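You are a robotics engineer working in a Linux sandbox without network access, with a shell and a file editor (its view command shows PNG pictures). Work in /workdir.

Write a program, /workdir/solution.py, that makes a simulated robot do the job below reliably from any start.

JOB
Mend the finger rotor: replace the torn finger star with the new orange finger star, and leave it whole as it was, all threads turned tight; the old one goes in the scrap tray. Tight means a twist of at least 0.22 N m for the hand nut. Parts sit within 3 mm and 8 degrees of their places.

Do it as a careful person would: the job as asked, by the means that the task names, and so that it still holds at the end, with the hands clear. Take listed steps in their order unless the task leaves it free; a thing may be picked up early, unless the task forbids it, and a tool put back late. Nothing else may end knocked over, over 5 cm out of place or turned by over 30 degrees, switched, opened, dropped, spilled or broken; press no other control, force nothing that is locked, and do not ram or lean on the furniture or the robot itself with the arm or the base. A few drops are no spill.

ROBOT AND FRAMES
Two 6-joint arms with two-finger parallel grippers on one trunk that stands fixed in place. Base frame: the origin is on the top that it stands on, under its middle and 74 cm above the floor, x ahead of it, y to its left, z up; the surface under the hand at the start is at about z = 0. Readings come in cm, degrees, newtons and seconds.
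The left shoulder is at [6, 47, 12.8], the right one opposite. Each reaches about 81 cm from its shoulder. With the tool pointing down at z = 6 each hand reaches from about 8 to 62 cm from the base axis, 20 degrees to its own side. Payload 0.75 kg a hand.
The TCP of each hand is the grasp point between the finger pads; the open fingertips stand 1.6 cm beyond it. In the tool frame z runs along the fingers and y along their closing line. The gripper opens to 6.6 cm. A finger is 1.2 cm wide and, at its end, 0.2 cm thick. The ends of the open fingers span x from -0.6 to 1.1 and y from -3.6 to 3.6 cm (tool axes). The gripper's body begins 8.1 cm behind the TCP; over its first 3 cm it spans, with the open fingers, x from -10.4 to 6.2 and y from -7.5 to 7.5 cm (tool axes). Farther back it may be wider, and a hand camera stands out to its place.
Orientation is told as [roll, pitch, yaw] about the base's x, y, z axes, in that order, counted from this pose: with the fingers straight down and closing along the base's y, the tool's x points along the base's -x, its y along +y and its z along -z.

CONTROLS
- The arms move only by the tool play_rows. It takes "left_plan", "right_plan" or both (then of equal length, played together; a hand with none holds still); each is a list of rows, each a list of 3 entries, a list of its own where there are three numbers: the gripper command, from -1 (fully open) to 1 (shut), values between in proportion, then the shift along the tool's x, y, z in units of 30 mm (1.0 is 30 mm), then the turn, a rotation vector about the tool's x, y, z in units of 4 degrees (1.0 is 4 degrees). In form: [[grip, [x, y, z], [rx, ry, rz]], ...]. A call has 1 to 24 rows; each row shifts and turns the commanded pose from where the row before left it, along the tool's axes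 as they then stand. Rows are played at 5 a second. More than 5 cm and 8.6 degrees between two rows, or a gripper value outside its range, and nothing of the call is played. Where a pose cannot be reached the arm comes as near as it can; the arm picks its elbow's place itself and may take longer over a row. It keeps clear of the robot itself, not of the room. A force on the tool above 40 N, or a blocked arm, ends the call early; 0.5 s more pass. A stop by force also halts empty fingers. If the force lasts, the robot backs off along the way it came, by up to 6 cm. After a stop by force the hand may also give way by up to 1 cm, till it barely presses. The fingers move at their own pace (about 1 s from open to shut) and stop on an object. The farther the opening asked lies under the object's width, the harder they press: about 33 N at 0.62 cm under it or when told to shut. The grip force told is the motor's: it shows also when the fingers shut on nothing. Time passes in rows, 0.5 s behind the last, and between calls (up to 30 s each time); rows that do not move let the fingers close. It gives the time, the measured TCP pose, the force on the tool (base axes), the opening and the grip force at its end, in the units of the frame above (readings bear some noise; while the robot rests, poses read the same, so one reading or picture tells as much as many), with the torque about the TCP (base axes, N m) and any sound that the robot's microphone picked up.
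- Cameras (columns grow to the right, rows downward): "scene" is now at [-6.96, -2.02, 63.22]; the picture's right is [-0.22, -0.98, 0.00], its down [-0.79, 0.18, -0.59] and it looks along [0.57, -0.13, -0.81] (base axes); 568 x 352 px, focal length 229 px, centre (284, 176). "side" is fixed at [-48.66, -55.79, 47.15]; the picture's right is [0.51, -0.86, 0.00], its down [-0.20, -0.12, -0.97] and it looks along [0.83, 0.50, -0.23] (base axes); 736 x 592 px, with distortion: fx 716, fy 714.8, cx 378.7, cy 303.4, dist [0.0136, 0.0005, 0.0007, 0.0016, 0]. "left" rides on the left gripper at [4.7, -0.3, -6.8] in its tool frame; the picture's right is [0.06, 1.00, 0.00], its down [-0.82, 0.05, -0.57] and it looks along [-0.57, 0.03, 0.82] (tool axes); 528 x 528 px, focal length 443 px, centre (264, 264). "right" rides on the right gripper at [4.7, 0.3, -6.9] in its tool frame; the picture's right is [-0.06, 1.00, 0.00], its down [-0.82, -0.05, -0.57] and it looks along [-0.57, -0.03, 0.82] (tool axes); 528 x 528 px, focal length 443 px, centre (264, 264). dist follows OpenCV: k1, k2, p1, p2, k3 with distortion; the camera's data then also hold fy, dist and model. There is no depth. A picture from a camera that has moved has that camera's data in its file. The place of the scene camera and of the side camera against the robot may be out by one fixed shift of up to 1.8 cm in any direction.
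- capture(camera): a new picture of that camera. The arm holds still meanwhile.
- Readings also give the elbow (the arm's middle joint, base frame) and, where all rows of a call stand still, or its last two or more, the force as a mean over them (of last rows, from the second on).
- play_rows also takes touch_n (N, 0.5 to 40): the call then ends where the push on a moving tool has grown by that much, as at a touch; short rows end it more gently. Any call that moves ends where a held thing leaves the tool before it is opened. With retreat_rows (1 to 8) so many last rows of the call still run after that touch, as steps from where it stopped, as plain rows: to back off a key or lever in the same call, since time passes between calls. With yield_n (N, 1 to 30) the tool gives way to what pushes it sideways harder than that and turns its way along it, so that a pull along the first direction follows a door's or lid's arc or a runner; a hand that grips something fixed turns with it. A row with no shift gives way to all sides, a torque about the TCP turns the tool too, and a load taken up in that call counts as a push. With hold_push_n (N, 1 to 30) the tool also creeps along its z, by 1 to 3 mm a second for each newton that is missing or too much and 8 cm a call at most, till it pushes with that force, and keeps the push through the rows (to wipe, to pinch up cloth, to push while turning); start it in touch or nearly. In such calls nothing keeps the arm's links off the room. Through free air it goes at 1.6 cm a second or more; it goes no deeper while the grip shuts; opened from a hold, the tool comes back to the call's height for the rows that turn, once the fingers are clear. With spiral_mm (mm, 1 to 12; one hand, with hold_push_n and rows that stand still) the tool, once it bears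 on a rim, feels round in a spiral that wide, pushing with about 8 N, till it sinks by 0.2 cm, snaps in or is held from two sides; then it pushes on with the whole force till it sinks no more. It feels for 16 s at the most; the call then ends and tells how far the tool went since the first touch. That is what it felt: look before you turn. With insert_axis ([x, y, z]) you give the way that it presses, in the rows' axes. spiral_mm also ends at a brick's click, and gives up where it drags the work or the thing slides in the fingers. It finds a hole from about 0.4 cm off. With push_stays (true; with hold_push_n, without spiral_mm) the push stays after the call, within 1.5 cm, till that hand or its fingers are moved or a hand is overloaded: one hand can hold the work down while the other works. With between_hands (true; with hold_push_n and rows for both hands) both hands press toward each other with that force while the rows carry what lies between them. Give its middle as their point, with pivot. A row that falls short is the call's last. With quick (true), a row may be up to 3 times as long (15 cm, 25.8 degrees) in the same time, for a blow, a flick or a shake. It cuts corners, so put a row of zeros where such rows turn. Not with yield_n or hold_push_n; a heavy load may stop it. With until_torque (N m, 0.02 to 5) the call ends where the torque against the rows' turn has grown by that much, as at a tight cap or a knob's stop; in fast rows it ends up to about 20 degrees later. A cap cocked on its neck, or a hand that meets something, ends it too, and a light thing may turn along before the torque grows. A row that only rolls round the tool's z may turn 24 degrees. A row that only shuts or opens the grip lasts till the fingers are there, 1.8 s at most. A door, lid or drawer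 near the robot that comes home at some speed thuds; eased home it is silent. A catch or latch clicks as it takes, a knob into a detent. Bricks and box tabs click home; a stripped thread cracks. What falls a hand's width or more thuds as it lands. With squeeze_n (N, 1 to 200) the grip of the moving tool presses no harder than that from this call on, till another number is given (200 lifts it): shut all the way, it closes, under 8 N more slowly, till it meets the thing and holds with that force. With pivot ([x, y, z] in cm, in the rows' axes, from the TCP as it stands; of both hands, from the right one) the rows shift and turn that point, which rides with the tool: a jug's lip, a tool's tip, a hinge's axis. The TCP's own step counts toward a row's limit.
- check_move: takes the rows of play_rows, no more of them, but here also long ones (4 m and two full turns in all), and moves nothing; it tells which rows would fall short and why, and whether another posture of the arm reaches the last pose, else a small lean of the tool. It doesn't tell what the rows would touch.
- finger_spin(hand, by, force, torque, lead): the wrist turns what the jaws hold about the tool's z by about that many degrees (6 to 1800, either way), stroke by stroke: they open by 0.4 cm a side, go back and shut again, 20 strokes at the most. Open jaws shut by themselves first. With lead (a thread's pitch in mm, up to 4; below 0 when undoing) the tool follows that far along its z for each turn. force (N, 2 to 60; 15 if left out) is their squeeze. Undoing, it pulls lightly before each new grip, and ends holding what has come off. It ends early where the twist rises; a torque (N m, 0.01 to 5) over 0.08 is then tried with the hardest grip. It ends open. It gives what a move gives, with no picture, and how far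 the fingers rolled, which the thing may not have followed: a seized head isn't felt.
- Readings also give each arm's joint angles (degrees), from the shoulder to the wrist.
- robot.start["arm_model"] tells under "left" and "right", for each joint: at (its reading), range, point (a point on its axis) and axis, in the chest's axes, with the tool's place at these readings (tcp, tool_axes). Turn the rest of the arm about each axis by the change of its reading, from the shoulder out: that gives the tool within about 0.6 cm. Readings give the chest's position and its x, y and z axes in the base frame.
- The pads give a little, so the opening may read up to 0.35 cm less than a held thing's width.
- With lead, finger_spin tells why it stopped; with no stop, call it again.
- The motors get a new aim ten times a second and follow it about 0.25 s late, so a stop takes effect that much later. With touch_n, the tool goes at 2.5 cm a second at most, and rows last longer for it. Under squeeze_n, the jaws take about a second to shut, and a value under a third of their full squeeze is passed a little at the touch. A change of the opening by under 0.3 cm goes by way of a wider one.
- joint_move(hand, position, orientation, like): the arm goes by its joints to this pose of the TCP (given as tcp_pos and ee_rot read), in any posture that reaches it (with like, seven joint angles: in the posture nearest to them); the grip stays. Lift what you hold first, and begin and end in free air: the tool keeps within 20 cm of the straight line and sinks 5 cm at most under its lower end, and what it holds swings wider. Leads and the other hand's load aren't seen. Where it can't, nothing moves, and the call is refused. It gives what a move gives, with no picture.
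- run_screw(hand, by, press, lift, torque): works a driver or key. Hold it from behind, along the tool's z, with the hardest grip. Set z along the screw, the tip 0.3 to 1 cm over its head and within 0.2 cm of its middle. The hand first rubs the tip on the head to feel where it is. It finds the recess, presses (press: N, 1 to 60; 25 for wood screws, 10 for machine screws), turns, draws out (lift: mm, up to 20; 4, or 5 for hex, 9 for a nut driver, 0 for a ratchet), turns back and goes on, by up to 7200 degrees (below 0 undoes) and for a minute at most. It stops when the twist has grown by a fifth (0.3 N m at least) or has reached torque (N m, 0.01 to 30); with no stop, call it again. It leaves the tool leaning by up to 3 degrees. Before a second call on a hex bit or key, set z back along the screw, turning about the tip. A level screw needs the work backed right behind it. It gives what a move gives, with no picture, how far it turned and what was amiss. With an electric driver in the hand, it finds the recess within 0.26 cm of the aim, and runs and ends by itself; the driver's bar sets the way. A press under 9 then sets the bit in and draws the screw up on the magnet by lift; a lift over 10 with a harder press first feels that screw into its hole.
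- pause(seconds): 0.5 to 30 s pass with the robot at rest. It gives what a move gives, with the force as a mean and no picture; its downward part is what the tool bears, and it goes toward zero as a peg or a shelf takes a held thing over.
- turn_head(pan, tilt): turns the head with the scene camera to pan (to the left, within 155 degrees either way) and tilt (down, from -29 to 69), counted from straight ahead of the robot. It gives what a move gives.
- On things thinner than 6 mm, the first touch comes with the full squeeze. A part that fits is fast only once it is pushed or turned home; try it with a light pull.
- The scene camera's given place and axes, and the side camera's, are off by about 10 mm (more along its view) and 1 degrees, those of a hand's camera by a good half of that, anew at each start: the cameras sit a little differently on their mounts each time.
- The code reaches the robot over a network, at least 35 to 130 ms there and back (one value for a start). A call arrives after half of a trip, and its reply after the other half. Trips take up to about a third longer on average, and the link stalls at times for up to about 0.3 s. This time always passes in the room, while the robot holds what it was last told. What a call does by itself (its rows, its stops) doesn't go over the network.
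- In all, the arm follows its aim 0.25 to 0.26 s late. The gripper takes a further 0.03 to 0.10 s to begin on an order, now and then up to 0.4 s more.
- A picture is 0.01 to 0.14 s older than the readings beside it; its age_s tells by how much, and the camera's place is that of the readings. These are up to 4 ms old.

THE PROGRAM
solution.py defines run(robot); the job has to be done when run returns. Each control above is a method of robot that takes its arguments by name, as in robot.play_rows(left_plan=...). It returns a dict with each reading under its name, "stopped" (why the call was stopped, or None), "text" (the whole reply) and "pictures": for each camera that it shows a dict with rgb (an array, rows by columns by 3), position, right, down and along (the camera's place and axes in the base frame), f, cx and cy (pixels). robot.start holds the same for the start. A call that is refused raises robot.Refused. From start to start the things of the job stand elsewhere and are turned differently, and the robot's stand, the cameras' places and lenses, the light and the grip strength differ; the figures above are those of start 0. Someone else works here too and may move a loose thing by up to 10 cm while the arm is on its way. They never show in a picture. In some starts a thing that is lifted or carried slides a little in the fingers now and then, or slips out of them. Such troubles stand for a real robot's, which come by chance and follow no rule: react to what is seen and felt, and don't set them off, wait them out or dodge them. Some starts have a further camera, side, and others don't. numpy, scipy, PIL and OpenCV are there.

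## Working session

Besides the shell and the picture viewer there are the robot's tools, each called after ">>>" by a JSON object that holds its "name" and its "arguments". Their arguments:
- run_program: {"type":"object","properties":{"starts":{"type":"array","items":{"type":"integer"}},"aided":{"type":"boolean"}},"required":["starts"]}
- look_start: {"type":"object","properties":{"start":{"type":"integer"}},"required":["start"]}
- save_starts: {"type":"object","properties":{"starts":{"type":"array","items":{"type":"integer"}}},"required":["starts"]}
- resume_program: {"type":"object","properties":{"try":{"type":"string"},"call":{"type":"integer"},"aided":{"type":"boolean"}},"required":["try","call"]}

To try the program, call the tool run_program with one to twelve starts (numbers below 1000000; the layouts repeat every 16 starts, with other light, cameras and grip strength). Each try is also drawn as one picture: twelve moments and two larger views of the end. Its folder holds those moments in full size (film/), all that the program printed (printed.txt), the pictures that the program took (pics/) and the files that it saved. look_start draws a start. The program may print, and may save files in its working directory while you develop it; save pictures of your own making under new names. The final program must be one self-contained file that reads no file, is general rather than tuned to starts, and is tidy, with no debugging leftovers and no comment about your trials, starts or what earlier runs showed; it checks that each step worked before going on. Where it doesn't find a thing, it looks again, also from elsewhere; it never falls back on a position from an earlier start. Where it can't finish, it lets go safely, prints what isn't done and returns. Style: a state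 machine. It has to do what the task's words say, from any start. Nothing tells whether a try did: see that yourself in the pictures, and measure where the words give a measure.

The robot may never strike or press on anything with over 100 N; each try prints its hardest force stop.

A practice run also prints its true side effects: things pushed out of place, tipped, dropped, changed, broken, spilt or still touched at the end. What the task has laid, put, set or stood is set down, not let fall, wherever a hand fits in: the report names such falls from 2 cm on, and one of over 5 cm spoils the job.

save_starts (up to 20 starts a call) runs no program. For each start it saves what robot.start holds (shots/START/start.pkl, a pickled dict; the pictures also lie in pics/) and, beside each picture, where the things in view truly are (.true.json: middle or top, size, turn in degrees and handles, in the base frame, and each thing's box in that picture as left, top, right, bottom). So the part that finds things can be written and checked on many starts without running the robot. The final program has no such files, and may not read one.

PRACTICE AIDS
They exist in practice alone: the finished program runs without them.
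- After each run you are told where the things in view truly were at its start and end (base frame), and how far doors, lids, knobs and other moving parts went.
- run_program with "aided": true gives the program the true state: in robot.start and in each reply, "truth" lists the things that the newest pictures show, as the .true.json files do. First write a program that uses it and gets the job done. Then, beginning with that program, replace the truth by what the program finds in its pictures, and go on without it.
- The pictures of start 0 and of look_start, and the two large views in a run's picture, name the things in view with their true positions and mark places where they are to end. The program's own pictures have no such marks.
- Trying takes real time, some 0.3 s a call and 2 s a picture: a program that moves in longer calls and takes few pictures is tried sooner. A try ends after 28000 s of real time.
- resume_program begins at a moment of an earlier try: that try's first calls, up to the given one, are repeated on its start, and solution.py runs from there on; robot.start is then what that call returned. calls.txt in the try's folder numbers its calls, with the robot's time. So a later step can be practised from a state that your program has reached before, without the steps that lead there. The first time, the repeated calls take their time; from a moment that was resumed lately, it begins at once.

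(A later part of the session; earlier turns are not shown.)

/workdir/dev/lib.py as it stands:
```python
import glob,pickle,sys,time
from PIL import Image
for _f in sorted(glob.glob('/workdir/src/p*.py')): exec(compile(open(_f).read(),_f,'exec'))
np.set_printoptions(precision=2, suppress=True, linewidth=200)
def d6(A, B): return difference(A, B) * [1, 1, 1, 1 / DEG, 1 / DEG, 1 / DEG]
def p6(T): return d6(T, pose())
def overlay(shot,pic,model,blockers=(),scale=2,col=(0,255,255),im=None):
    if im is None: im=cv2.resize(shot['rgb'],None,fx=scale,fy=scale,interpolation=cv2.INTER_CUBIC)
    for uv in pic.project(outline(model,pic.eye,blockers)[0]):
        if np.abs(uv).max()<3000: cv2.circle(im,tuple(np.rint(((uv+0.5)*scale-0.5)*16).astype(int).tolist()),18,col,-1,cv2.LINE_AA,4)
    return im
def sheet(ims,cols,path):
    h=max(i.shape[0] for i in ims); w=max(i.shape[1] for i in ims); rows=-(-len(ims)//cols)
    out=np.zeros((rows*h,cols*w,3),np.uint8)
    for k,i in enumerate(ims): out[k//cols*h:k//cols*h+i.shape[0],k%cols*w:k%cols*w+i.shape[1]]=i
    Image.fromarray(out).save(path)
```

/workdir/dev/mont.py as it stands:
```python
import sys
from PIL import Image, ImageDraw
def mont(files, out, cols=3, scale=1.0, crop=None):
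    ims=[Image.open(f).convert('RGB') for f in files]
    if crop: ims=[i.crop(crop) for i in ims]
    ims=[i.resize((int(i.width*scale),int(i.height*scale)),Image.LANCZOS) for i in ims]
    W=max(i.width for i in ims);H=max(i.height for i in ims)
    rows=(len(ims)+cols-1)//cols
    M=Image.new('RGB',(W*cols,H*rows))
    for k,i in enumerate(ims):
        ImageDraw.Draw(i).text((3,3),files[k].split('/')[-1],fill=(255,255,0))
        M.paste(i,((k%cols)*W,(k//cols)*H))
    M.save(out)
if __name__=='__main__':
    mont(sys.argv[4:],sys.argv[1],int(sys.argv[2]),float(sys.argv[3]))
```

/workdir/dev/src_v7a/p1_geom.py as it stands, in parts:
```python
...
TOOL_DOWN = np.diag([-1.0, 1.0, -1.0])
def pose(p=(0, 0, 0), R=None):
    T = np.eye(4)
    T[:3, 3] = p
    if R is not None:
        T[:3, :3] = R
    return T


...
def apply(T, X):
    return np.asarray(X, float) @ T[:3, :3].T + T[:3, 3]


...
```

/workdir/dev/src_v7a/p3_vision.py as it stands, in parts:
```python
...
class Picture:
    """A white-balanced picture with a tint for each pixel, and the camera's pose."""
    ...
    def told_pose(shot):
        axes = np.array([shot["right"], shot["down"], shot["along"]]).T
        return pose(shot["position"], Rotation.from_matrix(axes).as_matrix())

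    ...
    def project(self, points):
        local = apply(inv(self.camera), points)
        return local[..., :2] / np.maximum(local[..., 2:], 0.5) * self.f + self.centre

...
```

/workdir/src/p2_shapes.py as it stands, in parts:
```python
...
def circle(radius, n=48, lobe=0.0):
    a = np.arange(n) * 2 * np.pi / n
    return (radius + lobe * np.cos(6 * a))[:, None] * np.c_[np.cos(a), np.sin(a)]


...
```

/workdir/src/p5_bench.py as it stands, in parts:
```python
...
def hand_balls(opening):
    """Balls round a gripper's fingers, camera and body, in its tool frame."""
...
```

```bash
cd /workdir && cp dev/final_v6.py solution.py; grep -v '   \. ' runs/024_start7/notes.txt | sed -n '/STATE mount green/,$p' | cut -c1-230 | head -120
```

```text
[328] STATE mount green star left
[331] in hand green star ['0.86'] 123 [ 0.   -0.01 -0.01 -0.03 -0.03 -0.02] sits [-0.11 -0.    2.8 ] 0.7 [([23.5, 4.9, 22.5], 90.0, 0)]
[331] rotor q 0.66 207 [ 0.03  0.04 -0.06 -0.21 -0.03 -0.04]
[336] offered [-0.05 -0.06 20.28 -0.27  0.12  0.47]
[337] down to 19.1 [-0.02 -0.05 19.35 -0.65 -0.    0.35]
[338] down to 17.7 [ 0.06 -0.15 17.66 -0.83  0.12  0.79]
[339] down to 16.9 [ 0.05 -0.17 16.86 -0.48  0.1   0.1 ]
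[340] down to 15.4 [ 0.06 -0.11 15.7  -0.94 -0.29  0.54]
[342] seated 15.0 [ 0.07 -0.13 15.71 -1.03 -0.34  0.54]
[342] TROUBLE the green star does not go down to its seat
[342] STATE recover green star left
[344] in hand green star ['0.86'] 123 [-0.07  0.13 -0.64  2.2   1.11  0.  ] sits [0.03 0.01 3.44] 1.8 [([23.4, 5.1, 22.0], 91.0, 2)]
[344] STATE deliver green star left
[344] STATE mount green star left
[348] in hand green star ['0.86'] 124 [-0.   -0.   -0.01 -0.05  0.01  0.  ] sits [0.03 0.   3.44] 1.7 [([23.5, 5.0, 22.4], 90.0, 0)]
[348] rotor q 0.72 203 [ 0.05  0.06 -0.05 -0.2  -0.03 -0.03]
[355] offered [-0.01  0.   20.52 -0.25 -0.26 -0.21]
[356] down to 19.1 [ 0.15 -0.15 19.12 -0.46 -0.29 -0.21]
[357] down to 17.7 [-0.03  0.01 17.66 -0.72 -0.43 -0.17]
[358] down to 16.9 [-0.01 -0.02 16.83 -0.77 -0.34 -0.05]
[359] down to 15.4 [ 0.02 -0.01 15.32 -0.6  -0.25 -0.62]
[361] seated 15.0 [ 0.01  0.   15.   -0.12 -0.09 -0.62]
[364] on shaft green star q 0.96 198 [ 0.01  0.02 15.02  0.12  0.1  -0.56]
[364] rotor q 0.44 188 [-0.01  0.03 -0.02 -0.08 -0.06 -0.03]
[364] STATE choose green star left
[364] STATE pick_up pressure ring left
[364] grip left grips_on rated 3.0 lean 0
[367] on table pressure ring ['0.92/86', '0.92/86', '0.12/10'] [14.57 25.18  0.01  0.14  0.04 -0.1 ] [([14.4, 25.3, 0.5], -149.0, 0)]
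[369] on table pressure ring ['0.99/92', '0.99/92'] [14.55 25.16  0.    0.16  0.07 -0.28] [([14.4, 25.3, 0.5], -149.0, 0)]
[373] in hand pressure ring ['0.73'] 64 [ 0.07  0.05  0.   -0.03 -0.01  0.  ] sits [-0.06  0.    1.84] 0.3 [([14.5, 25.2, 4.7], -149.0, 1)]
[373] STATE deliver pressure ring left
[373] STATE mount pressure ring left
[377] in hand pressure ring ['0.97'] 85 [-0.01  0.01  0.01  0.2   0.12  0.03] sits [-0.06  0.    1.83] 0.3 [([23.5, 5.0, 21.7], -149.0, 0)]
[377] rotor q 0.61 213 [ 0.04  0.03 -0.01 -0.08 -0.01 -0.27]
[380] offered [-0.04  0.04 20.35  0.05 -0.17 -0.48]
[381] down to 19.1 [-0.08  0.2  19.1  -0.12 -0.22 -0.82]
[382] down to 17.799999999999997 [ 0.05  0.11 17.84 -0.33 -0.45 -0.68]
[384] seated 17.4 [ 0.04  0.05 17.39  0.19 -0.15 -0.69]
[387] on shaft pressure ring q 0.97 86 [ 0.02  0.05 17.37 -0.03  0.14  0.03]
[387] rotor q 0.58 289 [ 0.01  0.01 -0.02 -0.03 -0.   -0.37]
[387] STATE choose pressure ring left
[387] STATE pick_up hand nut left
[387] grip left grips_on rated 2.9 lean 0
[390] on table hand nut ['0.88/83', '0.88/83', '0.00/0'] [ 27.05  26.24   0.     0.13   0.02 -30.26] [([26.9, 26.4, 1.2], 120.0, 0)]
[392] on table hand nut ['0.88/83', '0.88/83'] [ 27.07  26.24  -0.     0.15   0.02 -30.38] [([26.9, 26.4, 1.2], 120.0, 0)]
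[396] TROUBLE the hand nut is not in the jaws
[396] STATE recover hand nut left
[401] look over [ 28.99 -35.32  -0.01   0.01   0.01   0.88] [ 45.2 -30.2   0.    0.    0.    0. ] 45
[401] STATE choose hand nut left
[401] STATE search hand nut left
[403] look over [ 28.99 -35.3   -0.01   0.01   0.01   0.81] [ 45.2 -30.2   0.    0.    0.    0. ] 47
[403] search [array([22.4, 21.2]), array([27.25, 26.46]), array([ 9.2, 56.6]), array([-3. , 47.6]), array([ 5.4, 56.8]), array([  8.4, -37.8]), array([  8.4, -49.6]), array([ -3.4, -47.4]), array([  8.6, -56.4]), array([35.56,  4.
[405] on table hand nut ['0.50/50', '0.42/42', '0.00/0'] [23.02 21.92 -0.06 -0.    0.03  5.41] [([23.0, 21.8, 1.2], 160.0, 180)]
[407] on table hand nut ['0.00/0', '0.34/21', '0.00/0'] [23.42 22.28  0.02 -0.01  0.02 -1.76] [([23.0, 21.8, 1.2], 160.0, 180)]
[410] on table hand nut ['0.00/0', '0.20/23', '0.00/0'] [35.56  4.79  0.    0.    0.   -0.38] [([23.0, 21.8, 1.2], 160.0, 180)]
[413] on table hand nut ['0.00/0', '0.58/44', '0.00/0'] [23.19 21.84 -0.03  0.06  0.03  8.66] [([23.0, 21.8, 1.2], 160.0, 180)]
[413] STATE choose hand nut left
[413] STATE pick_up hand nut left
[413] grip left grips_on rated 1.2 lean 0
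[417] on table hand nut ['0.89/84', '0.88/83'] [23.13 21.69 -0.43  0.1  -0.25  8.99] [([23.0, 21.8, 1.2], 160.0, 180)]
[419] on table hand nut ['0.88/83', '0.86/81'] [23.16 21.72 -0.51  0.18 -0.24  9.47] [([23.0, 21.8, 1.2], 160.0, 180)]
[424] in hand hand nut ['0.78'] 73 [-0.01  0.1  -0.02  0.17  0.5   0.07] sits [-0.1 -0.   2.5] 0.2 [([23.1, 21.9, 5.2], 160.0, 179)]
[424] STATE deliver hand nut left
[424] STATE screw_on hand nut left
[428] in hand hand nut ['0.71'] 67 [ 0.01  0.01 -0.01  0.09  0.02  0.15] sits [-0.11 -0.    2.51] 0.1 [([23.5, 5.0, 23.1], -150.0, 180)]
[428] rotor q 0.70 281 [ 0.02  0.09 -0.05 -0.28  0.12 -0.19]
[430] offered [-0.04  0.02 20.27  0.38  0.31 60.  ]
[432] nut at [-0.   -0.19 19.24  0.16  0.34 59.83]
[433] nut at [ -0.13  -0.1   19.25   0.7   -0.08 129.82]
[434] TROUBLE the hand nut has not taken its thread
[434] STATE recover hand nut left
[436] in hand hand nut ['0.70'] 66 [ 0.   -0.    0.01 -0.11 -0.05 -0.07] sits [-0.11  0.    2.5 ] 0.1 [([23.2, 5.2, 23.8], -80.0, 180)]
[436] STATE deliver hand nut left
[436] STATE screw_on hand nut left
[440] in hand hand nut ['0.70'] 66 [ 0.   -0.   -0.    0.09 -0.18 -0.1 ] sits [-0.11 -0.    2.51] 0.2 [([23.5, 4.8, 22.9], -150.0, 179)]
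[440] rotor q 0.71 288 [ 0.01  0.12 -0.05 -0.24  0.12 -0.22]
[441] offered [ 0.07  0.03 20.06  0.22  0.16 60.17]
[443] nut at [ 0.03  0.13 19.07  0.03  0.2  59.87]
[444] nut at [  0.     0.1   18.59   1.24  -0.56 129.95]
[445] TROUBLE the hand nut has not taken its thread
[445] STATE recover hand nut left
[447] in hand hand nut ['0.69'] 65 [ 0.01 -0.05 -0.06 -0.99  0.13 -4.44] sits [-0.07  0.02  2.57] 0.8 [([23.4, 5.4, 23.4], -85.0, 179)]
[447] STATE deliver hand nut left
[447] STATE park hand nut left
[449] in hand hand nut ['0.62'] 58 [ 0.   -0.01  0.01 -0.22 -0.3  -0.75] sits [-0.06  0.03  2.56] 1.1 [([27.3, 25.9, 6.2], -61.0, 179)]
[450] lowered [-0.18  0.09  0.56  0.06  0.23  0.3 ]
[453] touched [-0.66  0.43 -0.16  1.47  1.9   0.27]
[456] on table hand nut ['0.29/27', '0.19/19'] [ 26.27  26.51  -0.01   2.97  -1.28 150.66] [([26.3, 26.6, 1.2], -63.0, 180)]
[456] TROUBLE the hand nut is not where it was set down
[456] STATE recover hand nut left
[461] look over [ 28.96 -35.31  -0.01   0.01   0.01   0.71] [ 45.2 -30.2   0.    0.    0.    0. ] 47
[461] STATE choose hand nut left
[461] STATE search hand nut left
[463] look over [ 28.91 -35.32  -0.01   0.01   0.01   0.46] [ 45.2 -30.2   0.    0.    0.    0. ] 46
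[463] search [array([25.6, 25.8]), array([26.34, 26.43]), array([ 9.2, 56.6]), array([-3. , 47.6]), array([ 5.4, 56.8]), array([-10. ,  43.8]), array([  8. , -49.4]), array([ -3.4, -47.4]), array([  8.6, -56.6]), array([35.56,  4.
[465] on table hand nut ['0.45/45', '0.45/45', '0.00/0'] [26.29 26.62 -0.04 -0.07  0.08 25.42] [([26.3, 26.6, 1.2], -63.0, 180)]
[467] on table hand nut ['0.54/54', '0.51/51', '0.00/0'] [ 26.26  26.67  -0.05   0.05   0.04 147.3 ] [([26.3, 26.6, 1.2], -63.0, 180)]
[467] STATE choose hand nut left
[467] STATE take_off pressure ring left
[470] on shaft pressure ring q 0.25 23 [-0.01  0.16 19.01 -0.21  0.09 -0.02]
[472] on shaft pressure ring q 0.27 25 [-0.    0.14 18.76  0.01 -0.28 -0.03]
[474] on shaft pressure ring q 0.24 22 [-0.07  0.1  18.98  0.26  0.05 -0.  ]
[474] TROUBLE the pressure ring is not seen on the shaft
[474] STATE recover pressure ring left
[475] STATE choose pressure ring left
[475] STATE take_off pressure ring left
[478] on shaft pressure ring q 0.31 29 [-0.01  0.1  18.6  -0.15  0.16  0.07]
[480] on shaft pressure ring q 0.28 26 [-0.04  0.09 18.89 -0.12 -0.07 -0.02]
[482] on shaft pressure ring q 0.29 27 [ 0.01  0.14 18.71 -0.26  0.08  0.01]
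[482] TROUBLE the pressure ring is not seen on the shaft
[482] STATE recover pressure ring left
[483] STATE choose pressure ring left
[483] STATE take_off pressure ring left
[486] on shaft pressure ring q 0.27 25 [ 0.03  0.11 18.69 -0.07  0.1  -0.01]
[488] on shaft pressure ring q 0.24 22 [-0.03  0.13 18.83 -0.1  -0.08 -0.01]
[490] on shaft pressure ring q 0.31 29 [ 0.02  0.09 18.7  -0.09 -0.04  0.03]
[490] TROUBLE the pressure ring is not seen on the shaft
[490] STATE recover pressure ring left
[491] STATE choose pressure ring left
[491] STATE take_off pressure ring left
```

```bash
cd /workdir && grep -v '   \. ' runs/024_start5/notes.txt | sed -n '/TEST DROP/,$p' | cut -c1-200 | head -70
```

```text
[162] TROUBLE TEST DROP of the torn star, 12.3 cm toward 30
[162] STATE recover torn star left
[167] look over [ 29.55 -35.43  -0.01   0.01   0.     0.65] [ 48.6 -27.    0.    0.    0.   15. ] 32
[167] STATE choose torn star left
[167] STATE search torn star left
[169] look over [ 29.62 -35.43  -0.01   0.01   0.     0.6 ] [ 48.6 -27.    0.    0.    0.   15. ] 33
[169] search [array([30.2, 13.6]), array([34.72, 11.26]), array([25.6,  5.2]), array([21.4, -7.6]), array([ 24.2, -10.4]), array([18.4, -8.4]), array([ 21.2, -10.6]), array([ 18.2, -11.4]), array([ 20
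[171] on table torn star ['0.28/53', '0.32/50', '0.15/21', '0.19/34', '0.19/34', '0.38/67', '0.72/131', '0.16/24', '0.16/25'] [29.21 12.38  1.88 -9.13 19.38 44.26] [([28.7, 12.6, 2.2], -103.0, 158)]
[171] STATE choose torn star left
[171] STATE pick_up torn star left
[171] grip left finger_grips rated -3.6 lean 0
[175] on table torn star ['0.70/122', '0.22/34', '0.21/32', '0.22/35', '0.29/51', '0.25/45', '0.24/42'] [29.26 12.46  2.04 -9.05 20.12 44.01] [([28.7, 12.6, 2.2], -103.0, 158)]
[177] on table torn star ['0.67/114', '0.19/30', '0.22/30', '0.18/29', '0.11/18', '0.26/42', '0.26/47'] [29.17 12.56  2.24 -8.41 20.5  44.21] [([28.7, 12.6, 2.2], -103.0, 158)]
[183] in hand torn star ['0.33', '0.34', '0.31', '0.48', '0.28', '0.28'] 16 [-0.24 -0.14  1.25 -8.86 -7.76 -2.99] sits [-5.86 -0.24  0.4 ] 25.3 [([32.4, 18.0, 6.7], -105.0, 159)]
[183] STATE deliver torn star left
[183] STATE hand_over torn star left
[183] STATE park torn star left
[186] in hand torn star ['0.42', '0.44', '0.33', '0.33', '0.29', '0.32'] 18 [ 0.21  0.09 -0.5  -0.25  0.96  0.19] sits [-6.   -0.22  0.93] 26.0 [([50.0, 12.5, 2.9], -116.0, 169)]
[187] lowered [ 0.37  0.24  1.36  0.08 -1.09  0.53]
[191] touched [ 0.62  0.59  0.35  1.25 -1.57  0.89]
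[194] on table torn star ['0.24/33', '0.32/55', '0.08/14'] [51.11 11.34  0.    0.06 -0.25 26.06] []
[194] TROUBLE the torn star is not where it was set down
[194] STATE recover torn star left
[198] look over [ 29.54 -35.43  -0.01   0.01   0.     0.65] [ 48.6 -27.    0.    0.    0.   15. ] 79
[198] STATE choose torn star left
[198] STATE search torn star left
[200] look over [ 29.59 -35.44  -0.01   0.01   0.     0.67] [ 48.6 -27.    0.    0.    0.   15. ] 83
[200] search [array([51.8, 12.2]), array([50.62, 12.59]), array([48.8, 12.4]), array([50.6,  9.4]), array([25.6,  5.2]), array([ 24.2, -10.4]), array([21.4, -7.6]), array([ 21.2, -10.6]), array([ 20.8
[202] on table torn star ['0.46/84', '0.45/83', '0.13/26'] [50.96 11.6   0.04 -0.09  0.38 26.3 ] []
[204] on table torn star ['0.50/94', '0.50/93', '0.13/26'] [50.95 11.61  0.08  0.1   0.3  26.36] []
[204] STATE choose torn star left
[204] STATE pick_up new star left
[204] grip right grips_on rated 1.5 lean 0
[208] on table new star ['1.00/203', '1.00/203', '0.10/21'] [ 21.09 -10.51   0.08   0.15   0.58  46.27] []
[210] on table new star ['0.97/186', '0.97/187', '0.06/13'] [ 21.07 -10.48   0.08   0.11   0.53  46.23] []
[216] in hand new star ['0.88'] 109 [ 0.01  0.   -0.01  0.28 -0.05 -0.02] sits [-0.03 -0.01  2.83] 0.6 []
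[216] STATE deliver new star right
[216] STATE hand_over new star right
[219] in hand new star ['0.88'] 109 [-0.    0.    0.01  0.21 -0.08  0.05] sits [-0.03 -0.01  2.82] 0.4 []
[220] lowered [-0.05  0.04  0.58 -0.01 -0.06 -0.36]
[223] touched [-0.05 -0.06  0.17 -0.55  0.02 -0.96]
[226] on table new star ['1.00/204', '1.00/204', '0.00/0', '0.00/0', '0.33/13'] [ 12.03 -10.13   0.12  -0.07   0.25  -1.04] []
[226] STATE choose new star right
[226] STATE pick_up new star right
[226] grip left grips_on rated 2.6 lean 0
[231] on table new star ['0.98/192', '0.98/192', '0.11/24'] [ 12.27 -10.21  -0.01   0.3   -0.23  -1.14] []
[233] on table new star ['0.93/167', '0.93/166', '0.07/14'] [ 12.27 -10.21  -0.     0.31  -0.18  -1.19] []
[238] in hand new star ['0.90'] 111 [-0.01 -0.03 -0.03 -0.16  0.24  0.01] sits [0.01 0.01 3.02] 0.3 []
[238] STATE deliver new star left
[238] STATE mount new star left
[242] in hand new star ['0.90'] 116 [-0.04  0.06 -0.52  1.85  1.21  0.14] sits [0.07 0.01 3.54] 2.0 []
[242] rotor q 0.60 68 [ 0.01 -0.04  0.01  0.03 -0.02 -0.04]
[243] offered [-0.    0.02 20.35 -0.3   0.03 59.89]
[244] down to 19.1 [-0.02  0.03 19.14 -0.26 -0.07 59.83]
[245] down to 17.7 [-0.04  0.08 17.77 -0.27 -0.06 59.8 ]
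[246] down to 16.9 [ 0.05 -0.05 16.95 -0.25  0.25 59.94]
[247] down to 11.4 [ 0.06  0.01 11.36 -0.36  0.04 60.12]
[249] seated 11.0 [ 0.04  0.02 11.03  0.05  0.02 60.12]
[252] on shaft new star q 0.94 161 [ 0.    0.   11.01  0.13  0.03  0.09]
[252] rotor q 0.39 113 [ 0.02 -0.02  0.    0.01 -0.01 -0.04]
[252] STATE choose new star left
[252] STATE pick_up torn star left
[252] grip left grips_on rated 2.6 lean 0
[255] on table torn star ['0.52/74', '0.53/75', '0.13/21'] [ 50.46  12.03   0.18  -0.12   0.01 -33.71] []
[257] on table torn star ['0.39/56', '0.27/38', '0.10/13'] [ 50.41  12.07   0.22  -0.26  -0.11 -34.03] []
[257] STATE choose torn star left
[257] STATE search torn star left
[260] look over [ 29.5  -35.43  -0.01   0.01   0.     0.53] [ 48.6 -27.    0.    0.    0.   15. ] 80
[260] search [array([51.8, 12.2]), array([50.46, 12.03]), array([48.8, 12.4]), array([50.6,  9.4]), array([33.8,  4.2]), array([31. ,  6.2]), array([28.2,  7.6]), array([28.4,  4. ]), array([25.6,  5.
[262] on table torn star ['0.31/58', '0.42/77', '0.14/27'] [50.87 11.62  0.03 -0.12  0.43 26.25] []
```

```bash
cd /workdir && ls -d runs/0* | awk -F_ '{print $1}' | uniq -c | tr '\n' ' '; echo; for f in runs/01[2-9]_*/printed.txt runs/02*/printed.txt; do t=$(grep -v -E 'The rotor is mended|TEST DROP|^$' $f | cut -c1-95 | uniq | head -3 | tr '\n' '|'); ok=$(grep -c 'The rotor is mended' $f); [ -n "$t" ] && echo "$(dirname $f | cut -c6-) ok=$ok $(grep -c 'TEST DROP' $f) $t"; done
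```

```text
      1 runs/002       1 runs/003       4 runs/004       4 runs/005       2 runs/006       1 runs/007       1 runs/008       2 runs/009       2 runs/010       1 runs/011       1 runs/012      12 runs/013       8 runs/014       8 runs/015      10 runs/018      10 runs/019       1 runs/020      12 runs/021       8 runs/022       6 runs/023       8 runs/024 
012_start0 ok=0 0 solution.py:64: RuntimeWarning: invalid value encountered in matmul|  return pose(d) @ T|
013_start1 ok=0 0 scrap: the right arm was stopped in row 3 (right hand): the force on the tool passed its limit |
013_start10 ok=0 0 pick_up: the left arm was stopped in row 5 (left hand): the held thing left the tool; the comma|
013_start11 ok=0 0 mount: the green star catches on the shaft|screw_on: the hand nut has not taken its thread|
013_start2 ok=0 0 calibrate: the right hand has no free way to [28.2 -3.3 24.5]|
013_start5 ok=0 0 screw_on: the hand nut has not taken its thread|
013_start9 ok=0 0 pick_up: the new star is not in the jaws|pick_up: the left arm was stopped in row 5 (left hand): the held thing left the tool; the comma|
014_start12 ok=1 0 mount: the spacer has shifted in the jaws|
014_start13 ok=0 0 calibrate: the right hand has no free way to [ 30. -47.  28.]|survey: the right hand has no free way to [ 30. -47.  28.]|stand_aside: the right hand has no free way to [ 30. -47.  28.]|
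014_start14 ok=1 0 pick_up: the left arm was stopped in row 5 (left hand): the held thing left the tool; the comma|
014_start17 ok=1 0 take_off: the green star is not in the jaws|take_off: the left arm was stopped in row 10 (left hand): the force on the tool passed its limi|
018_start218 ok=0 0 mount: the left arm was stopped in row 8 (left hand): the held thing left the tool; the command|park: there is no free place for the pressure ring|Not done: the pressure ring is not on the rotor; the hand nut is not on the rotor; the hand nut|
018_start226 ok=0 0 park: there is no free place for the pressure ring|Not done: the new star is not on the rotor; the pressure ring is not on the rotor; the hand nut|
019_start33 ok=0 0 park: there is no free place for the pressure ring|Not done: the new star is not on the rotor; the pressure ring is not on the rotor; the hand nut|
019_start35 ok=1 0 mount: the new star catches on the shaft|
020_start38 ok=1 0 0.1:0.20 0.3:0.39 0.9:0.48 1.7:0.57 2.5:0.64 3.3:0.73 3.9:0.74 4.8:0.78 5.6:0.82 6.8:0.83 7.3:0|open jaws 0.9:0.03 1.9:0.03 2.7:0.06 3.6:0.06 4.8:0.03 5.7:0.04 6.8:0.01 7.7:0.02|
021_start104 ok=0 0 hand_over: the left arm was stopped in row 14 (left hand): the held thing left the tool; the co|pick_up: no hand can get at the torn star|Not done: the spacer is not on the rotor; the green star is not on the rotor; the pressure ring|
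021_start105 ok=1 0 take_off: the pressure ring is not in the jaws|
021_start107 ok=1 0 take_off: the left arm was stopped in row 10 (left hand): the held thing left the tool; the com|
023_start0 ok=0 1 pick_up: no hand can get at the torn star|Not done: the spacer is not on the rotor; the green star is not on the rotor; the pressure ring|
023_start2 ok=0 1 search: the green star is not to be found|Not done: the new star is not on the rotor; the green star is not on the rotor; the pressure ri|
023_start5 ok=0 1 screw_on: the left arm was stopped in row 8 (left hand): the held thing left the tool; the comm|search: the hand nut is not to be found|Not done: the hand nut is not on the rotor; the hand nut has not been turned tight|
023_start7 ok=0 1 Not done: the new star is not on the rotor; the spacer is not on the rotor; the green star is n|
024_start5 ok=0 1 park: the torn star is not where it was set down|Not done: the spacer is not on the rotor; the green star is not on the rotor; the pressure ring|
024_start7 ok=0 1 mount: the green star does not go down to its seat|pick_up: the hand nut is not in the jaws|screw_on: the hand nut has not taken its thread|
024_start9 ok=1 1 mount: the left arm was stopped in row 9 (left hand): the held thing left the tool; the command|
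```

```bash
cd /workdir && python3 - <<'E'
import pickle
d=pickle.load(open('shots/0/start.pkl','rb'))
for s in ('left','right'):
    m=d['arm_model'][s]
    for k in m: print(s,k,m[k])
E
grep -v '^\[3[0-8]' runs/024_start7/notes.txt | sed -n '/^\[392\]/,/^\[397\]/p' | cut -c1-250
```

```text
left at [0.11, -17.37, 0.0, 83.45, -0.1, 114.28, -0.1]
left range [[-175.0, 175.0], [-104.0, 70.0], [0.0, 0.0], [2.0, 178.0], [-175.0, 175.0], [-105.0, 126.0], [-175.0, 175.0]]
left point [[6.0, 47.0, -4.8], [6.0, 47.0, 0.0], [6.0, 47.0, 0.0], [2.73, 47.01, 30.41], [21.01, 46.97, 38.52], [30.15, 46.95, 42.57], [30.09, 46.97, 32.1]]
left axis [[0.0, 0.0, -1.0], [0.002, 1.0, 0.0], [0.0, 0.0, 0.0], [0.002, 1.0, 0.0], [-0.9142, 0.0018, -0.4054], [0.0013, 1.0, 0.0015], [0.0065, -0.0015, 1.0]]
left slides [False, False, False, False, False, False, False]
left tcp [30.03, 46.98, 22.6]
left tool_axes [[-1.0, 0.0022, 0.0057], [0.0022, 1.0, 0.0015], [-0.0057, 0.0015, -1.0]]
right at [49.38, 8.15, 0.0, 53.76, -0.03, 118.7, 49.21]
right range [[-175.0, 175.0], [-104.0, 70.0], [0.0, 0.0], [2.0, 178.0], [-175.0, 175.0], [-105.0, 126.0], [-175.0, 175.0]]
right point [[6.0, -47.0, -4.8], [6.0, -47.0, 0.0], [6.0, -47.0, 0.0], [12.61, -39.3, 28.86], [24.1, -25.9, 38.27], [29.84, -19.21, 42.98], [29.77, -19.29, 32.5]]
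right axis [[0.0, 0.0, 1.0], [-0.7591, 0.651, 0.0], [0.0, 0.0, 0.0], [-0.7591, 0.651, 0.0], [0.5744, 0.6697, 0.4707], [-0.7589, 0.6512, -0.0005], [-0.0066, -0.0085, -0.9999]]
right slides [False, False, False, False, False, False, False]
right tcp [29.71, -19.37, 23.0]
right tool_axes [[-1.0, -0.0019, 0.0059], [-0.0019, 1.0, -0.0085], [-0.0058, -0.0085, -0.9999]]
[392] on table hand nut ['0.88/83', '0.88/83'] [ 27.07  26.24  -0.     0.15   0.02 -30.38] [([26.9, 26.4, 1.2], 120.0, 0)]
[393]    .  l 4  t 561.6 [27.25, 26.6, 2.51] [1.0, 0.7, -30.2] F [2.0, -0.5, 5.7] T [0.19, 0.2, 0.01] w 5.8 0.0  
[394]    .  l 2  t 562.5 [27.07, 26.47, 2.44] [0.7, 0.7, -30.2] F [1.6, -1.7, 3.4] T [0.25, 0.16, -0.02] w 5.8 0.1  
[395]    .  l 1  t 563.7 [27.08, 26.46, 2.41] [0.7, 0.7, -30.2] F [-0.6, 2.0, 5.8] T [-0.09, -0.07, 0.0] w 4.09 25.9  
[396]    .  l 5  t 565.2 [27.27, 26.7, 6.82] [0.9, 0.5, -30.3] F [0.0, -0.1, -7.4] T [-0.18, -0.13, 0.02] w 2.53 0.1  
[396] TROUBLE the hand nut is not in the jaws
[396] STATE recover hand nut left
[397]    .  l 1  t 567.2 [27.29, 26.69, 6.84] [0.9, 0.5, -30.3] F [-1.6, 1.7, 0.0] T [-0.1, -0.1, 0.04] w 5.8 0.0  
```

```bash
cd /workdir && for f in runs/01[589]_*/notes.txt runs/02[234]*/notes.txt; do awk -v f=$f '/STATE pick_up hand nut/{on=1;s=""} /STATE (deliver|recover)/{if(on)print substr(f,6,13), s; on=0} on&&/   \. /{for(i=1;i<=NF;i++) if($i=="w"&&$(i+1)<5) s=s" "$(i+1)"/"$(i+2)}' $f; done | awk '{printf "%s | ", $0; if(NR%3==0)print ""}'; echo; ls runs/024_start7/pics | sed -n '1,400p' | grep -E '^(39[0-9]|40[0-9])' ; ls runs/024_start7/pics | tail -3; ls runs/024_start7/film
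```

```text
015_start13/n  4.09/33.2 4.09/33.0 | 015_start16/n  4.11/33.0 4.11/33.1 | 015_start17/n  4.09/29.9 4.09/30.2 | 
015_start20/n  4.1/28.0 4.1/27.9 | 015_start22/n  4.09/33.1 4.09/32.9 | 015_start23/n  4.09/32.5 4.09/33.1 | 
015_start24/n  4.1/31.4 4.1/30.7 | 015_start25/n  4.08/32.9 4.08/32.8 | 018_start202/  4.09/33.1 4.09/33.3 | 
018_start206/  4.08/28.7 4.08/29.2 | 018_start211/  4.1/26.2 4.1/26.0 | 018_start213/  4.08/32.8 4.08/32.4 | 
018_start217/  4.09/32.8 4.09/33.4 | 018_start222/  4.08/27.9 4.08/27.6 | 018_start227/  4.1/28.5 4.1/28.8 | 
018_start236/  4.1/25.3 4.1/26.3 | 019_start218/  4.1/33.2 4.1/33.4 | 019_start226/  4.09/32.6 4.09/33.2 | 
019_start32/n  4.08/33.1 4.08/33.5 | 019_start32/n  4.08/32.9 4.08/32.9 | 019_start35/n  4.09/32.9 4.09/32.7 | 
019_start36/n  4.11/23.2 4.11/23.5 | 019_start37/n  4.1/24.8 4.1/24.7 | 019_start38/n  4.1/32.9 4.1/32.8 | 
019_start39/n  4.1/30.9 4.1/30.9 | 019_start48/n  4.09/32.7 4.09/32.7 | 023_start104/  4.09/30.4 4.09/30.5 | 
023_start5/no  4.09/33.5 4.09/32.9 | 023_start6/no  4.1/32.8 4.1/33.0 | 024_start0/no  4.09/33.2 4.09/33.4 | 
024_start2/no  4.1/26.6 4.1/25.9 | 024_start4/no  4.09/29.4 4.09/28.8 | 024_start6/no  4.1/33.5 4.1/33.0 | 
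024_start7/no  4.09/25.9 2.53/0.1 | 024_start7/no  4.09/25.9 4.09/26.2 | 024_start8/no  4.09/30.4 4.09/31.3 | 
024_start9/no  4.1/26.5 4.1/27.4 | 
405_left.json
405_left.png
408_left.json
408_left.png
574_left.png
576_left.json
576_left.png
00_0s.png
01_39s.png
02_71s.png
03_118s.png
04_170s.png
05_224s.png
06_296s.png
07_410s.png
08_534s.png
09_606s.png
10_670s.png
11_744s.png
```

```bash
cd /workdir && for r in 013_start10 013_start9 014_start14 018_start218 023_start5 024_start9; do echo "== $r"; grep -B3 -A14 -E 'TROUBLE.*(left the tool|not in the jaws)' runs/$r/notes.txt | grep -E 'TROUBLE|on table|STOP|search|STATE pick' | cut -c1-210 | head -6; done; for r in runs/022_*; do echo $r; tail -3 $r/notes.txt | cut -c1-400; done
```

```text
== 013_start10
[264]    .  l 5  t 400.3 [14.22, 22.37, 6.05] [1.6, 0.4, -148.9] F [-0.5, 0.1, -1.1] T [-0.21, -0.1, -0.02] w 0.0 22.8 STOP stopped in row 5 (left hand): the held thing left the tool; the commanded pose is now 
[264] TROUBLE the left arm was stopped in row 5 (left hand): the held thing left the tool; the commanded pose is now the measured one
[269] STATE search pressure ring left
[273] on table pressure ring ['0.93/90', '0.93/90', '0.09/4'] [14.97 22.66 -0.04  0.15  0.06 -0.12] [([15.5, 22.7, 0.5], -88.0, 0)]
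[273] STATE pick_up pressure ring left
== 013_start9
[200] TROUBLE the new star is not in the jaws
[205] STATE search new star left
[210] on table new star ['0.99/242', '0.99/242', '0.11/25'] [34.21 -7.06  0.09 -0.09  0.07 39.63] [([34.3, -7.3, 1.2], -111.0, 0)]
[210] STATE pick_up new star right
[334]    .  l 5  t 494.4 [27.22, 21.08, 6.57] [-1.8, -2.4, -13.5] F [-1.9, 1.9, -1.7] T [-0.23, -0.15, 0.0] w 0.0 21.0 STOP stopped in row 5 (left hand): the held thing left the tool; the commanded pose is now 
[334] TROUBLE the left arm was stopped in row 5 (left hand): the held thing left the tool; the commanded pose is now the measured one
== 014_start14
[328]    .  l 5  t 494.6 [14.53, 24.1, 6.25] [-2.3, 0.0, -56.8] F [0.6, 0.9, -0.4] T [-0.11, 0.03, 0.0] w 0.0 24.5 STOP stopped in row 5 (left hand): the held thing left the tool; the commanded pose is now the 
[328] TROUBLE the left arm was stopped in row 5 (left hand): the held thing left the tool; the commanded pose is now the measured one
[333] STATE search pressure ring left
[335] search [array([15. , 24.4]), array([14.94, 23.97]), array([ 51.4, -16.8]), array([ 53. , -27.4]), array([ 62.6, -29.6]), array([35.8 ,  5.26]), array([29.73, 15.61]), array([17.73, 15.52]), array([11.81, 
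[337] on table pressure ring ['0.95/92', '0.95/92'] [15.08 24.18  0.01  0.03  0.06  0.14] [([14.8, 24.1, 0.5], -81.0, 0)]
[337] STATE pick_up pressure ring left
== 018_start218
[287]    .  l 14  t 424.7 [30.14, 12.72, 19.35] [1.5, -0.1, -56.9] F [4.5, -7.1, 4.0] T [0.19, 0.11, -0.02] w 3.49 0.0 STOP stopped in row 8 (left hand): the held thing left the tool; the commanded pose is now 
[287] TROUBLE the left arm was stopped in row 8 (left hand): the held thing left the tool; the commanded pose is now the measured one
[292] STATE search pressure ring left
[294] search [array([25.4, 21.2]), array([29.79, 13.12]), array([ 58.4, -28.2]), array([ 54.4, -37.6]), array([ 63.8, -34.2]), array([35.  ,  4.88]), array([29.02, 15.29]), array([17.02, 15.31]), array([11.  , 
[296] on table pressure ring ['0.93/89', '0.92/88', '0.10/8'] [25.33 21.15  0.   -0.03  0.04  0.03] [([25.8, 21.2, 0.5], -33.0, 0)]
[296] STATE pick_up pressure ring left
== 023_start5
[370]    .  l 16  t 564.9 [26.27, 18.88, 16.14] [3.4, -0.1, -1.3] F [4.2, -7.0, 1.7] T [0.27, 0.04, 0.02] w 2.48 0.0 STOP stopped in row 8 (left hand): the held thing left the tool; the commanded pose is now th
[370] TROUBLE the left arm was stopped in row 8 (left hand): the held thing left the tool; the commanded pose is now the measured one
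[375] STATE search hand nut left
[377] search [array([ 9.4, 37.8]), array([26.29, 18.46]), array([3. , 1.8]), array([-2.6, 47.6]), array([ 9.2, 56.6]), array([ 5.4, 56.8]), array([  8.2, -49.2]), array([ -3. , -47.6]), array([  8.8, -56.4]), a
[379] on table hand nut ['0.10/9', '0.00/0', '0.24/23'] [ 29.51  14.49   0.03   0.     0.02 -20.13] [([29.2, 14.1, 1.7], -132.0, 163)]
[382] on table hand nut ['0.00/0', '0.16/15', '0.00/0'] [35.85  4.81  0.    0.    0.   -0.37] [([29.2, 14.1, 1.7], -132.0, 163)]
== 024_start9
[205]    .  l 12  t 323.8 [17.25, -3.33, 22.19] [2.8, -2.1, -124.7] F [-0.6, -1.5, 4.1] T [0.21, 0.03, -0.02] w 2.3 0.1 STOP stopped in row 9 (left hand): the held thing left the tool; the commanded pose is now
[205] TROUBLE the left arm was stopped in row 9 (left hand): the held thing left the tool; the commanded pose is now the measured one
[210] STATE search new star left
[212] search [array([13.2, -4.4]), array([17.67, -2.32]), array([14.6, -8.8]), array([12. , -7.2]), array([ 9.8, -5. ]), array([ 11.8, -10.2]), array([24.6,  5.4]), array([ 9.2, -8.4]), array([36.6,  9.4]), arr
[214] on table new star ['0.07/16', '0.99/248'] [12.16 -7.33 -0.03 -0.32  0.25 47.08] [([12.3, -7.3, 1.2], -104.0, 0)]
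[214] STATE pick_up new star right
runs/022_start0
[144]    .  l 18  t 244.3 [30.11, 46.54, 28.09] [-0.2, 0.3, -2.2] F [-7.6, -0.4, -5.7] T [-0.03, -0.19, 0.04] w 5.59 0.1  
[145] DROP torn star d 10.0 ang -150 [([16.9, -2.0, 5.5], 9.0, 71)]
[145] real 417 s, cpu 14 s
runs/022_start1
[149]    .  l 17  t 255.8 [30.84, 46.79, 28.03] [-1.1, -1.5, 2.1] F [-6.5, -1.4, -6.1] T [0.04, -0.21, 0.05] w 5.59 0.2  
[150] DROP torn star d 7.6 ang -150 [([8.3, 6.1, 2.5], -145.0, 155)]
[150] real 492 s, cpu 12 s
runs/022_start2
[147]    .  l 18  t 255.0 [29.83, 46.95, 27.89] [0.7, 2.1, -2.4] F [-6.1, -0.8, -5.8] T [-0.06, -0.24, -0.04] w 5.6 0.0  
[148] DROP torn star d 9.3 ang -150 [([17.9, -2.9, 2.5], -70.0, 21)]
[148] real 436 s, cpu 14 s
runs/022_start4
[148]    .  l 18  t 243.6 [30.43, 46.55, 27.93] [-0.8, -0.3, -3.4] F [-7.3, -0.7, -5.8] T [-0.04, -0.2, 0.03] w 5.58 0.0  
[149] DROP torn star d 8.5 ang -150 [([11.9, 0.0, 1.5], -66.0, 4)]
[149] real 407 s, cpu 14 s
runs/022_start5
[142]    .  l 19  t 244.9 [29.68, 47.39, 27.59] [0.9, 2.2, -3.9] F [-5.6, -0.7, -6.7] T [-0.07, -0.24, -0.01] w 5.59 0.1  
[143] DROP torn star d 12.3 ang -150 [([12.8, 1.7, 2.9], -64.0, 22)]
[143] real 411 s, cpu 14 s
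runs/022_start6
[150]    .  l 18  t 250.2 [30.18, 45.97, 28.34] [-3.5, -0.9, -1.1] F [-7.0, -0.2, -6.9] T [0.03, -0.2, 0.05] w 5.6 0.0  
[151] DROP torn star d 11.2 ang -145 [([16.9, -2.5, 2.3], -81.0, 12)]
[151] real 433 s, cpu 13 s
runs/022_start7
[146]    .  l 17  t 246.7 [30.23, 47.41, 28.02] [1.0, 1.3, 0.5] F [-6.1, -1.4, -6.8] T [-0.03, -0.09, 0.04] w 5.59 0.0  
[147] DROP torn star d 7.0 ang -150 [([23.8, -2.5, 6.2], -60.0, 53)]
[147] real 434 s, cpu 13 s
runs/022_start8
[154]    .  l 18  t 261.0 [29.2, 46.83, 27.95] [-1.5, 2.7, -2.0] F [-4.8, -1.9, -5.6] T [0.04, -0.21, 0.06] w 5.6 0.0  
[155] DROP torn star d 10.2 ang -150 [([15.5, -1.2, 1.8], -51.0, 11)]
[155] real 489 s, cpu 13 s
```

```bash
cd /workdir && cat > dev/t34.py <<'E'
exec(open('/workdir/dev/lib.py').read())
ims=[]
for run,ks in (('024_start7',(390,392,405,417,419,424,465)),('023_start5',(379,382))):
  L=pickle.load(open('runs/%s/log.pkl'%run,'rb'))
  for k in ks:
    p=L[k][2]['pictures']; s=[x for x in p if x in('left','right')][0]
    ims.append(cv2.resize(p[s]['rgb'],(400,400)))
sheet(ims,3,'dev/v34.png')
E
python3 dev/t34.py
```

```text
(no output)
```

View /workdir/dev/v34.png

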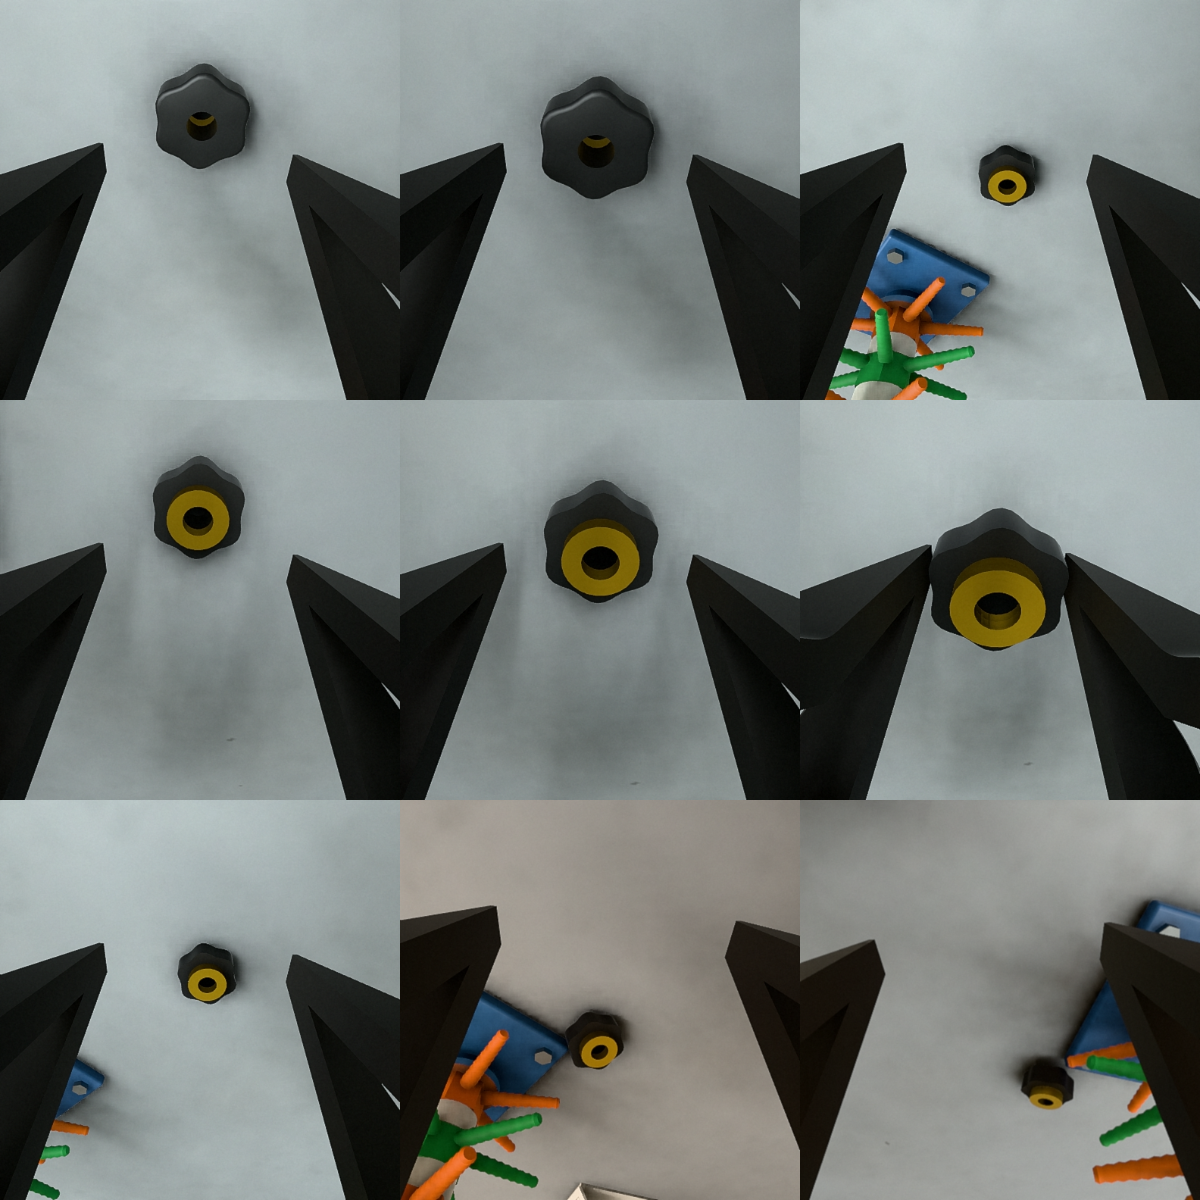

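```bash
cd /workdir && cat > dev/t36.py <<'E'
exec(open('/workdir/dev/lib.py').read())
ims=[]
for s in (0,):
  d=pickle.load(open(f'shots/{s}/start.pkl','rb'))
  sh=d['pictures']['side']; pic=Picture(sh,Picture.told_pose(sh))
  for side in ('right','left'):
    axes = Rotation.from_euler("xyz", d[side + "_ee_rot"], degrees=True).as_matrix() @ TOOL_DOWN
    T=pose(d[side+'_tcp_pos'],axes); c=pic.project(apply(T,(0,0,-8))); k=4
    im=cv2.resize(sh['rgb'],None,fx=k,fy=k,interpolation=cv2.INTER_CUBIC); raw=im.copy()
    for b in hand_balls(6.6):
        uv=pic.project(apply(T,b[:3])); cv2.circle(im,tuple((uv*k).astype(int).tolist()),2,(0,255,255),-1)
    x,y=(c*k).astype(int); h=420
    ims+= [raw[max(y-h,0):y+h//2+120,max(x-h,0):x+h], im[max(y-h,0):y+h//2+120,max(x-h,0):x+h]]
sheet(ims[:2],2,'dev/v36.png')
E
python3 dev/t36.py; ls runs/024_start7/film/
```

```text
00_0s.png
01_39s.png
02_71s.png
03_118s.png
04_170s.png
05_224s.png
06_296s.png
07_410s.png
08_534s.png
09_606s.png
10_670s.png
11_744s.png
```

View /workdir/dev/v36.png

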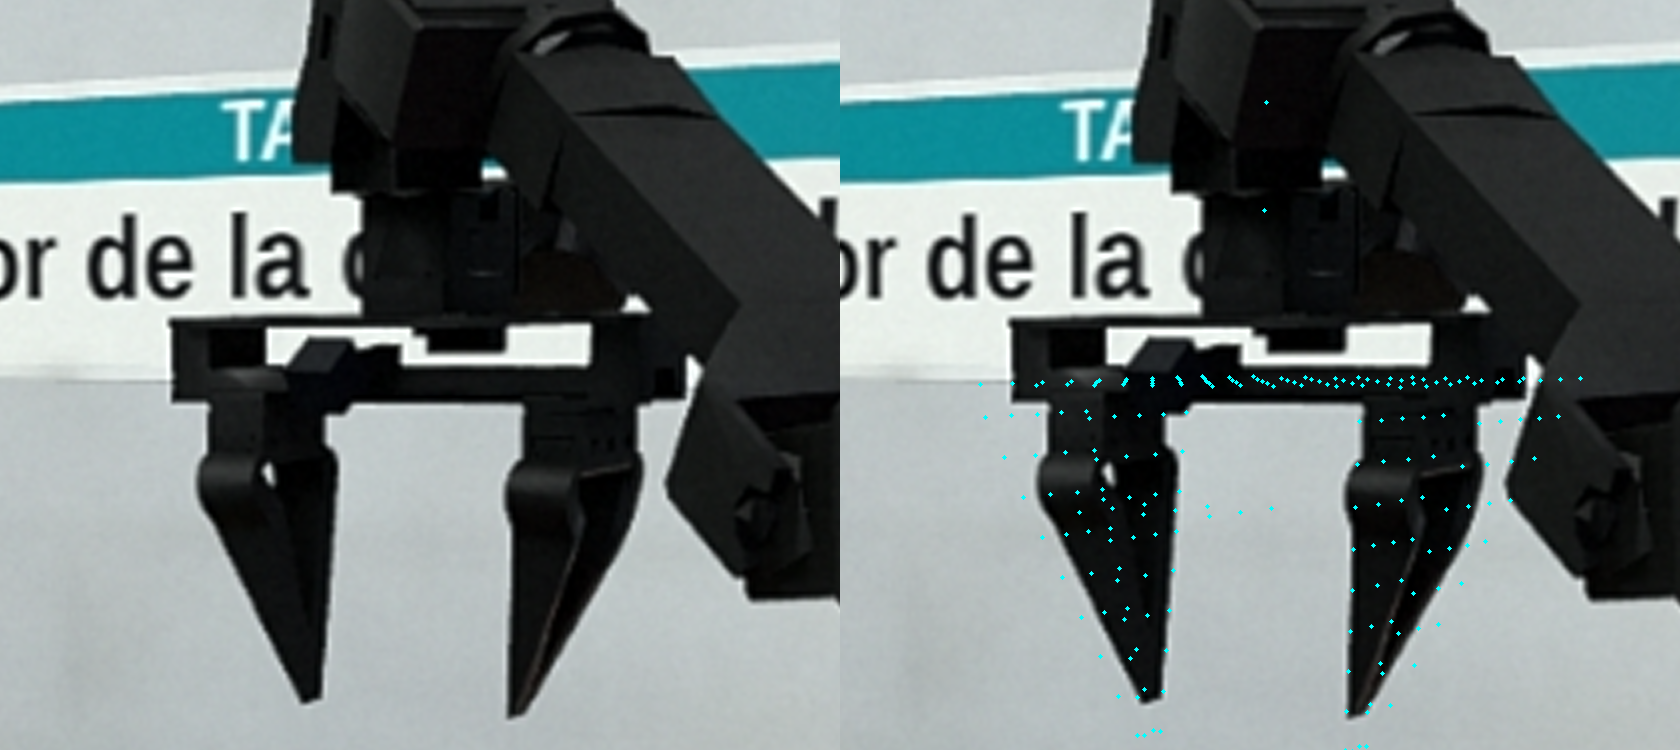

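```bash
cd /workdir && python3 -c "
from PIL import Image
print(Image.open('runs/024_start7/film/05_224s.png').size)"; python3 dev/mont.py dev/v37.png 3 0.8 runs/024_start7/film/0[2-7]*.png
```

```text
(640, 400)
```

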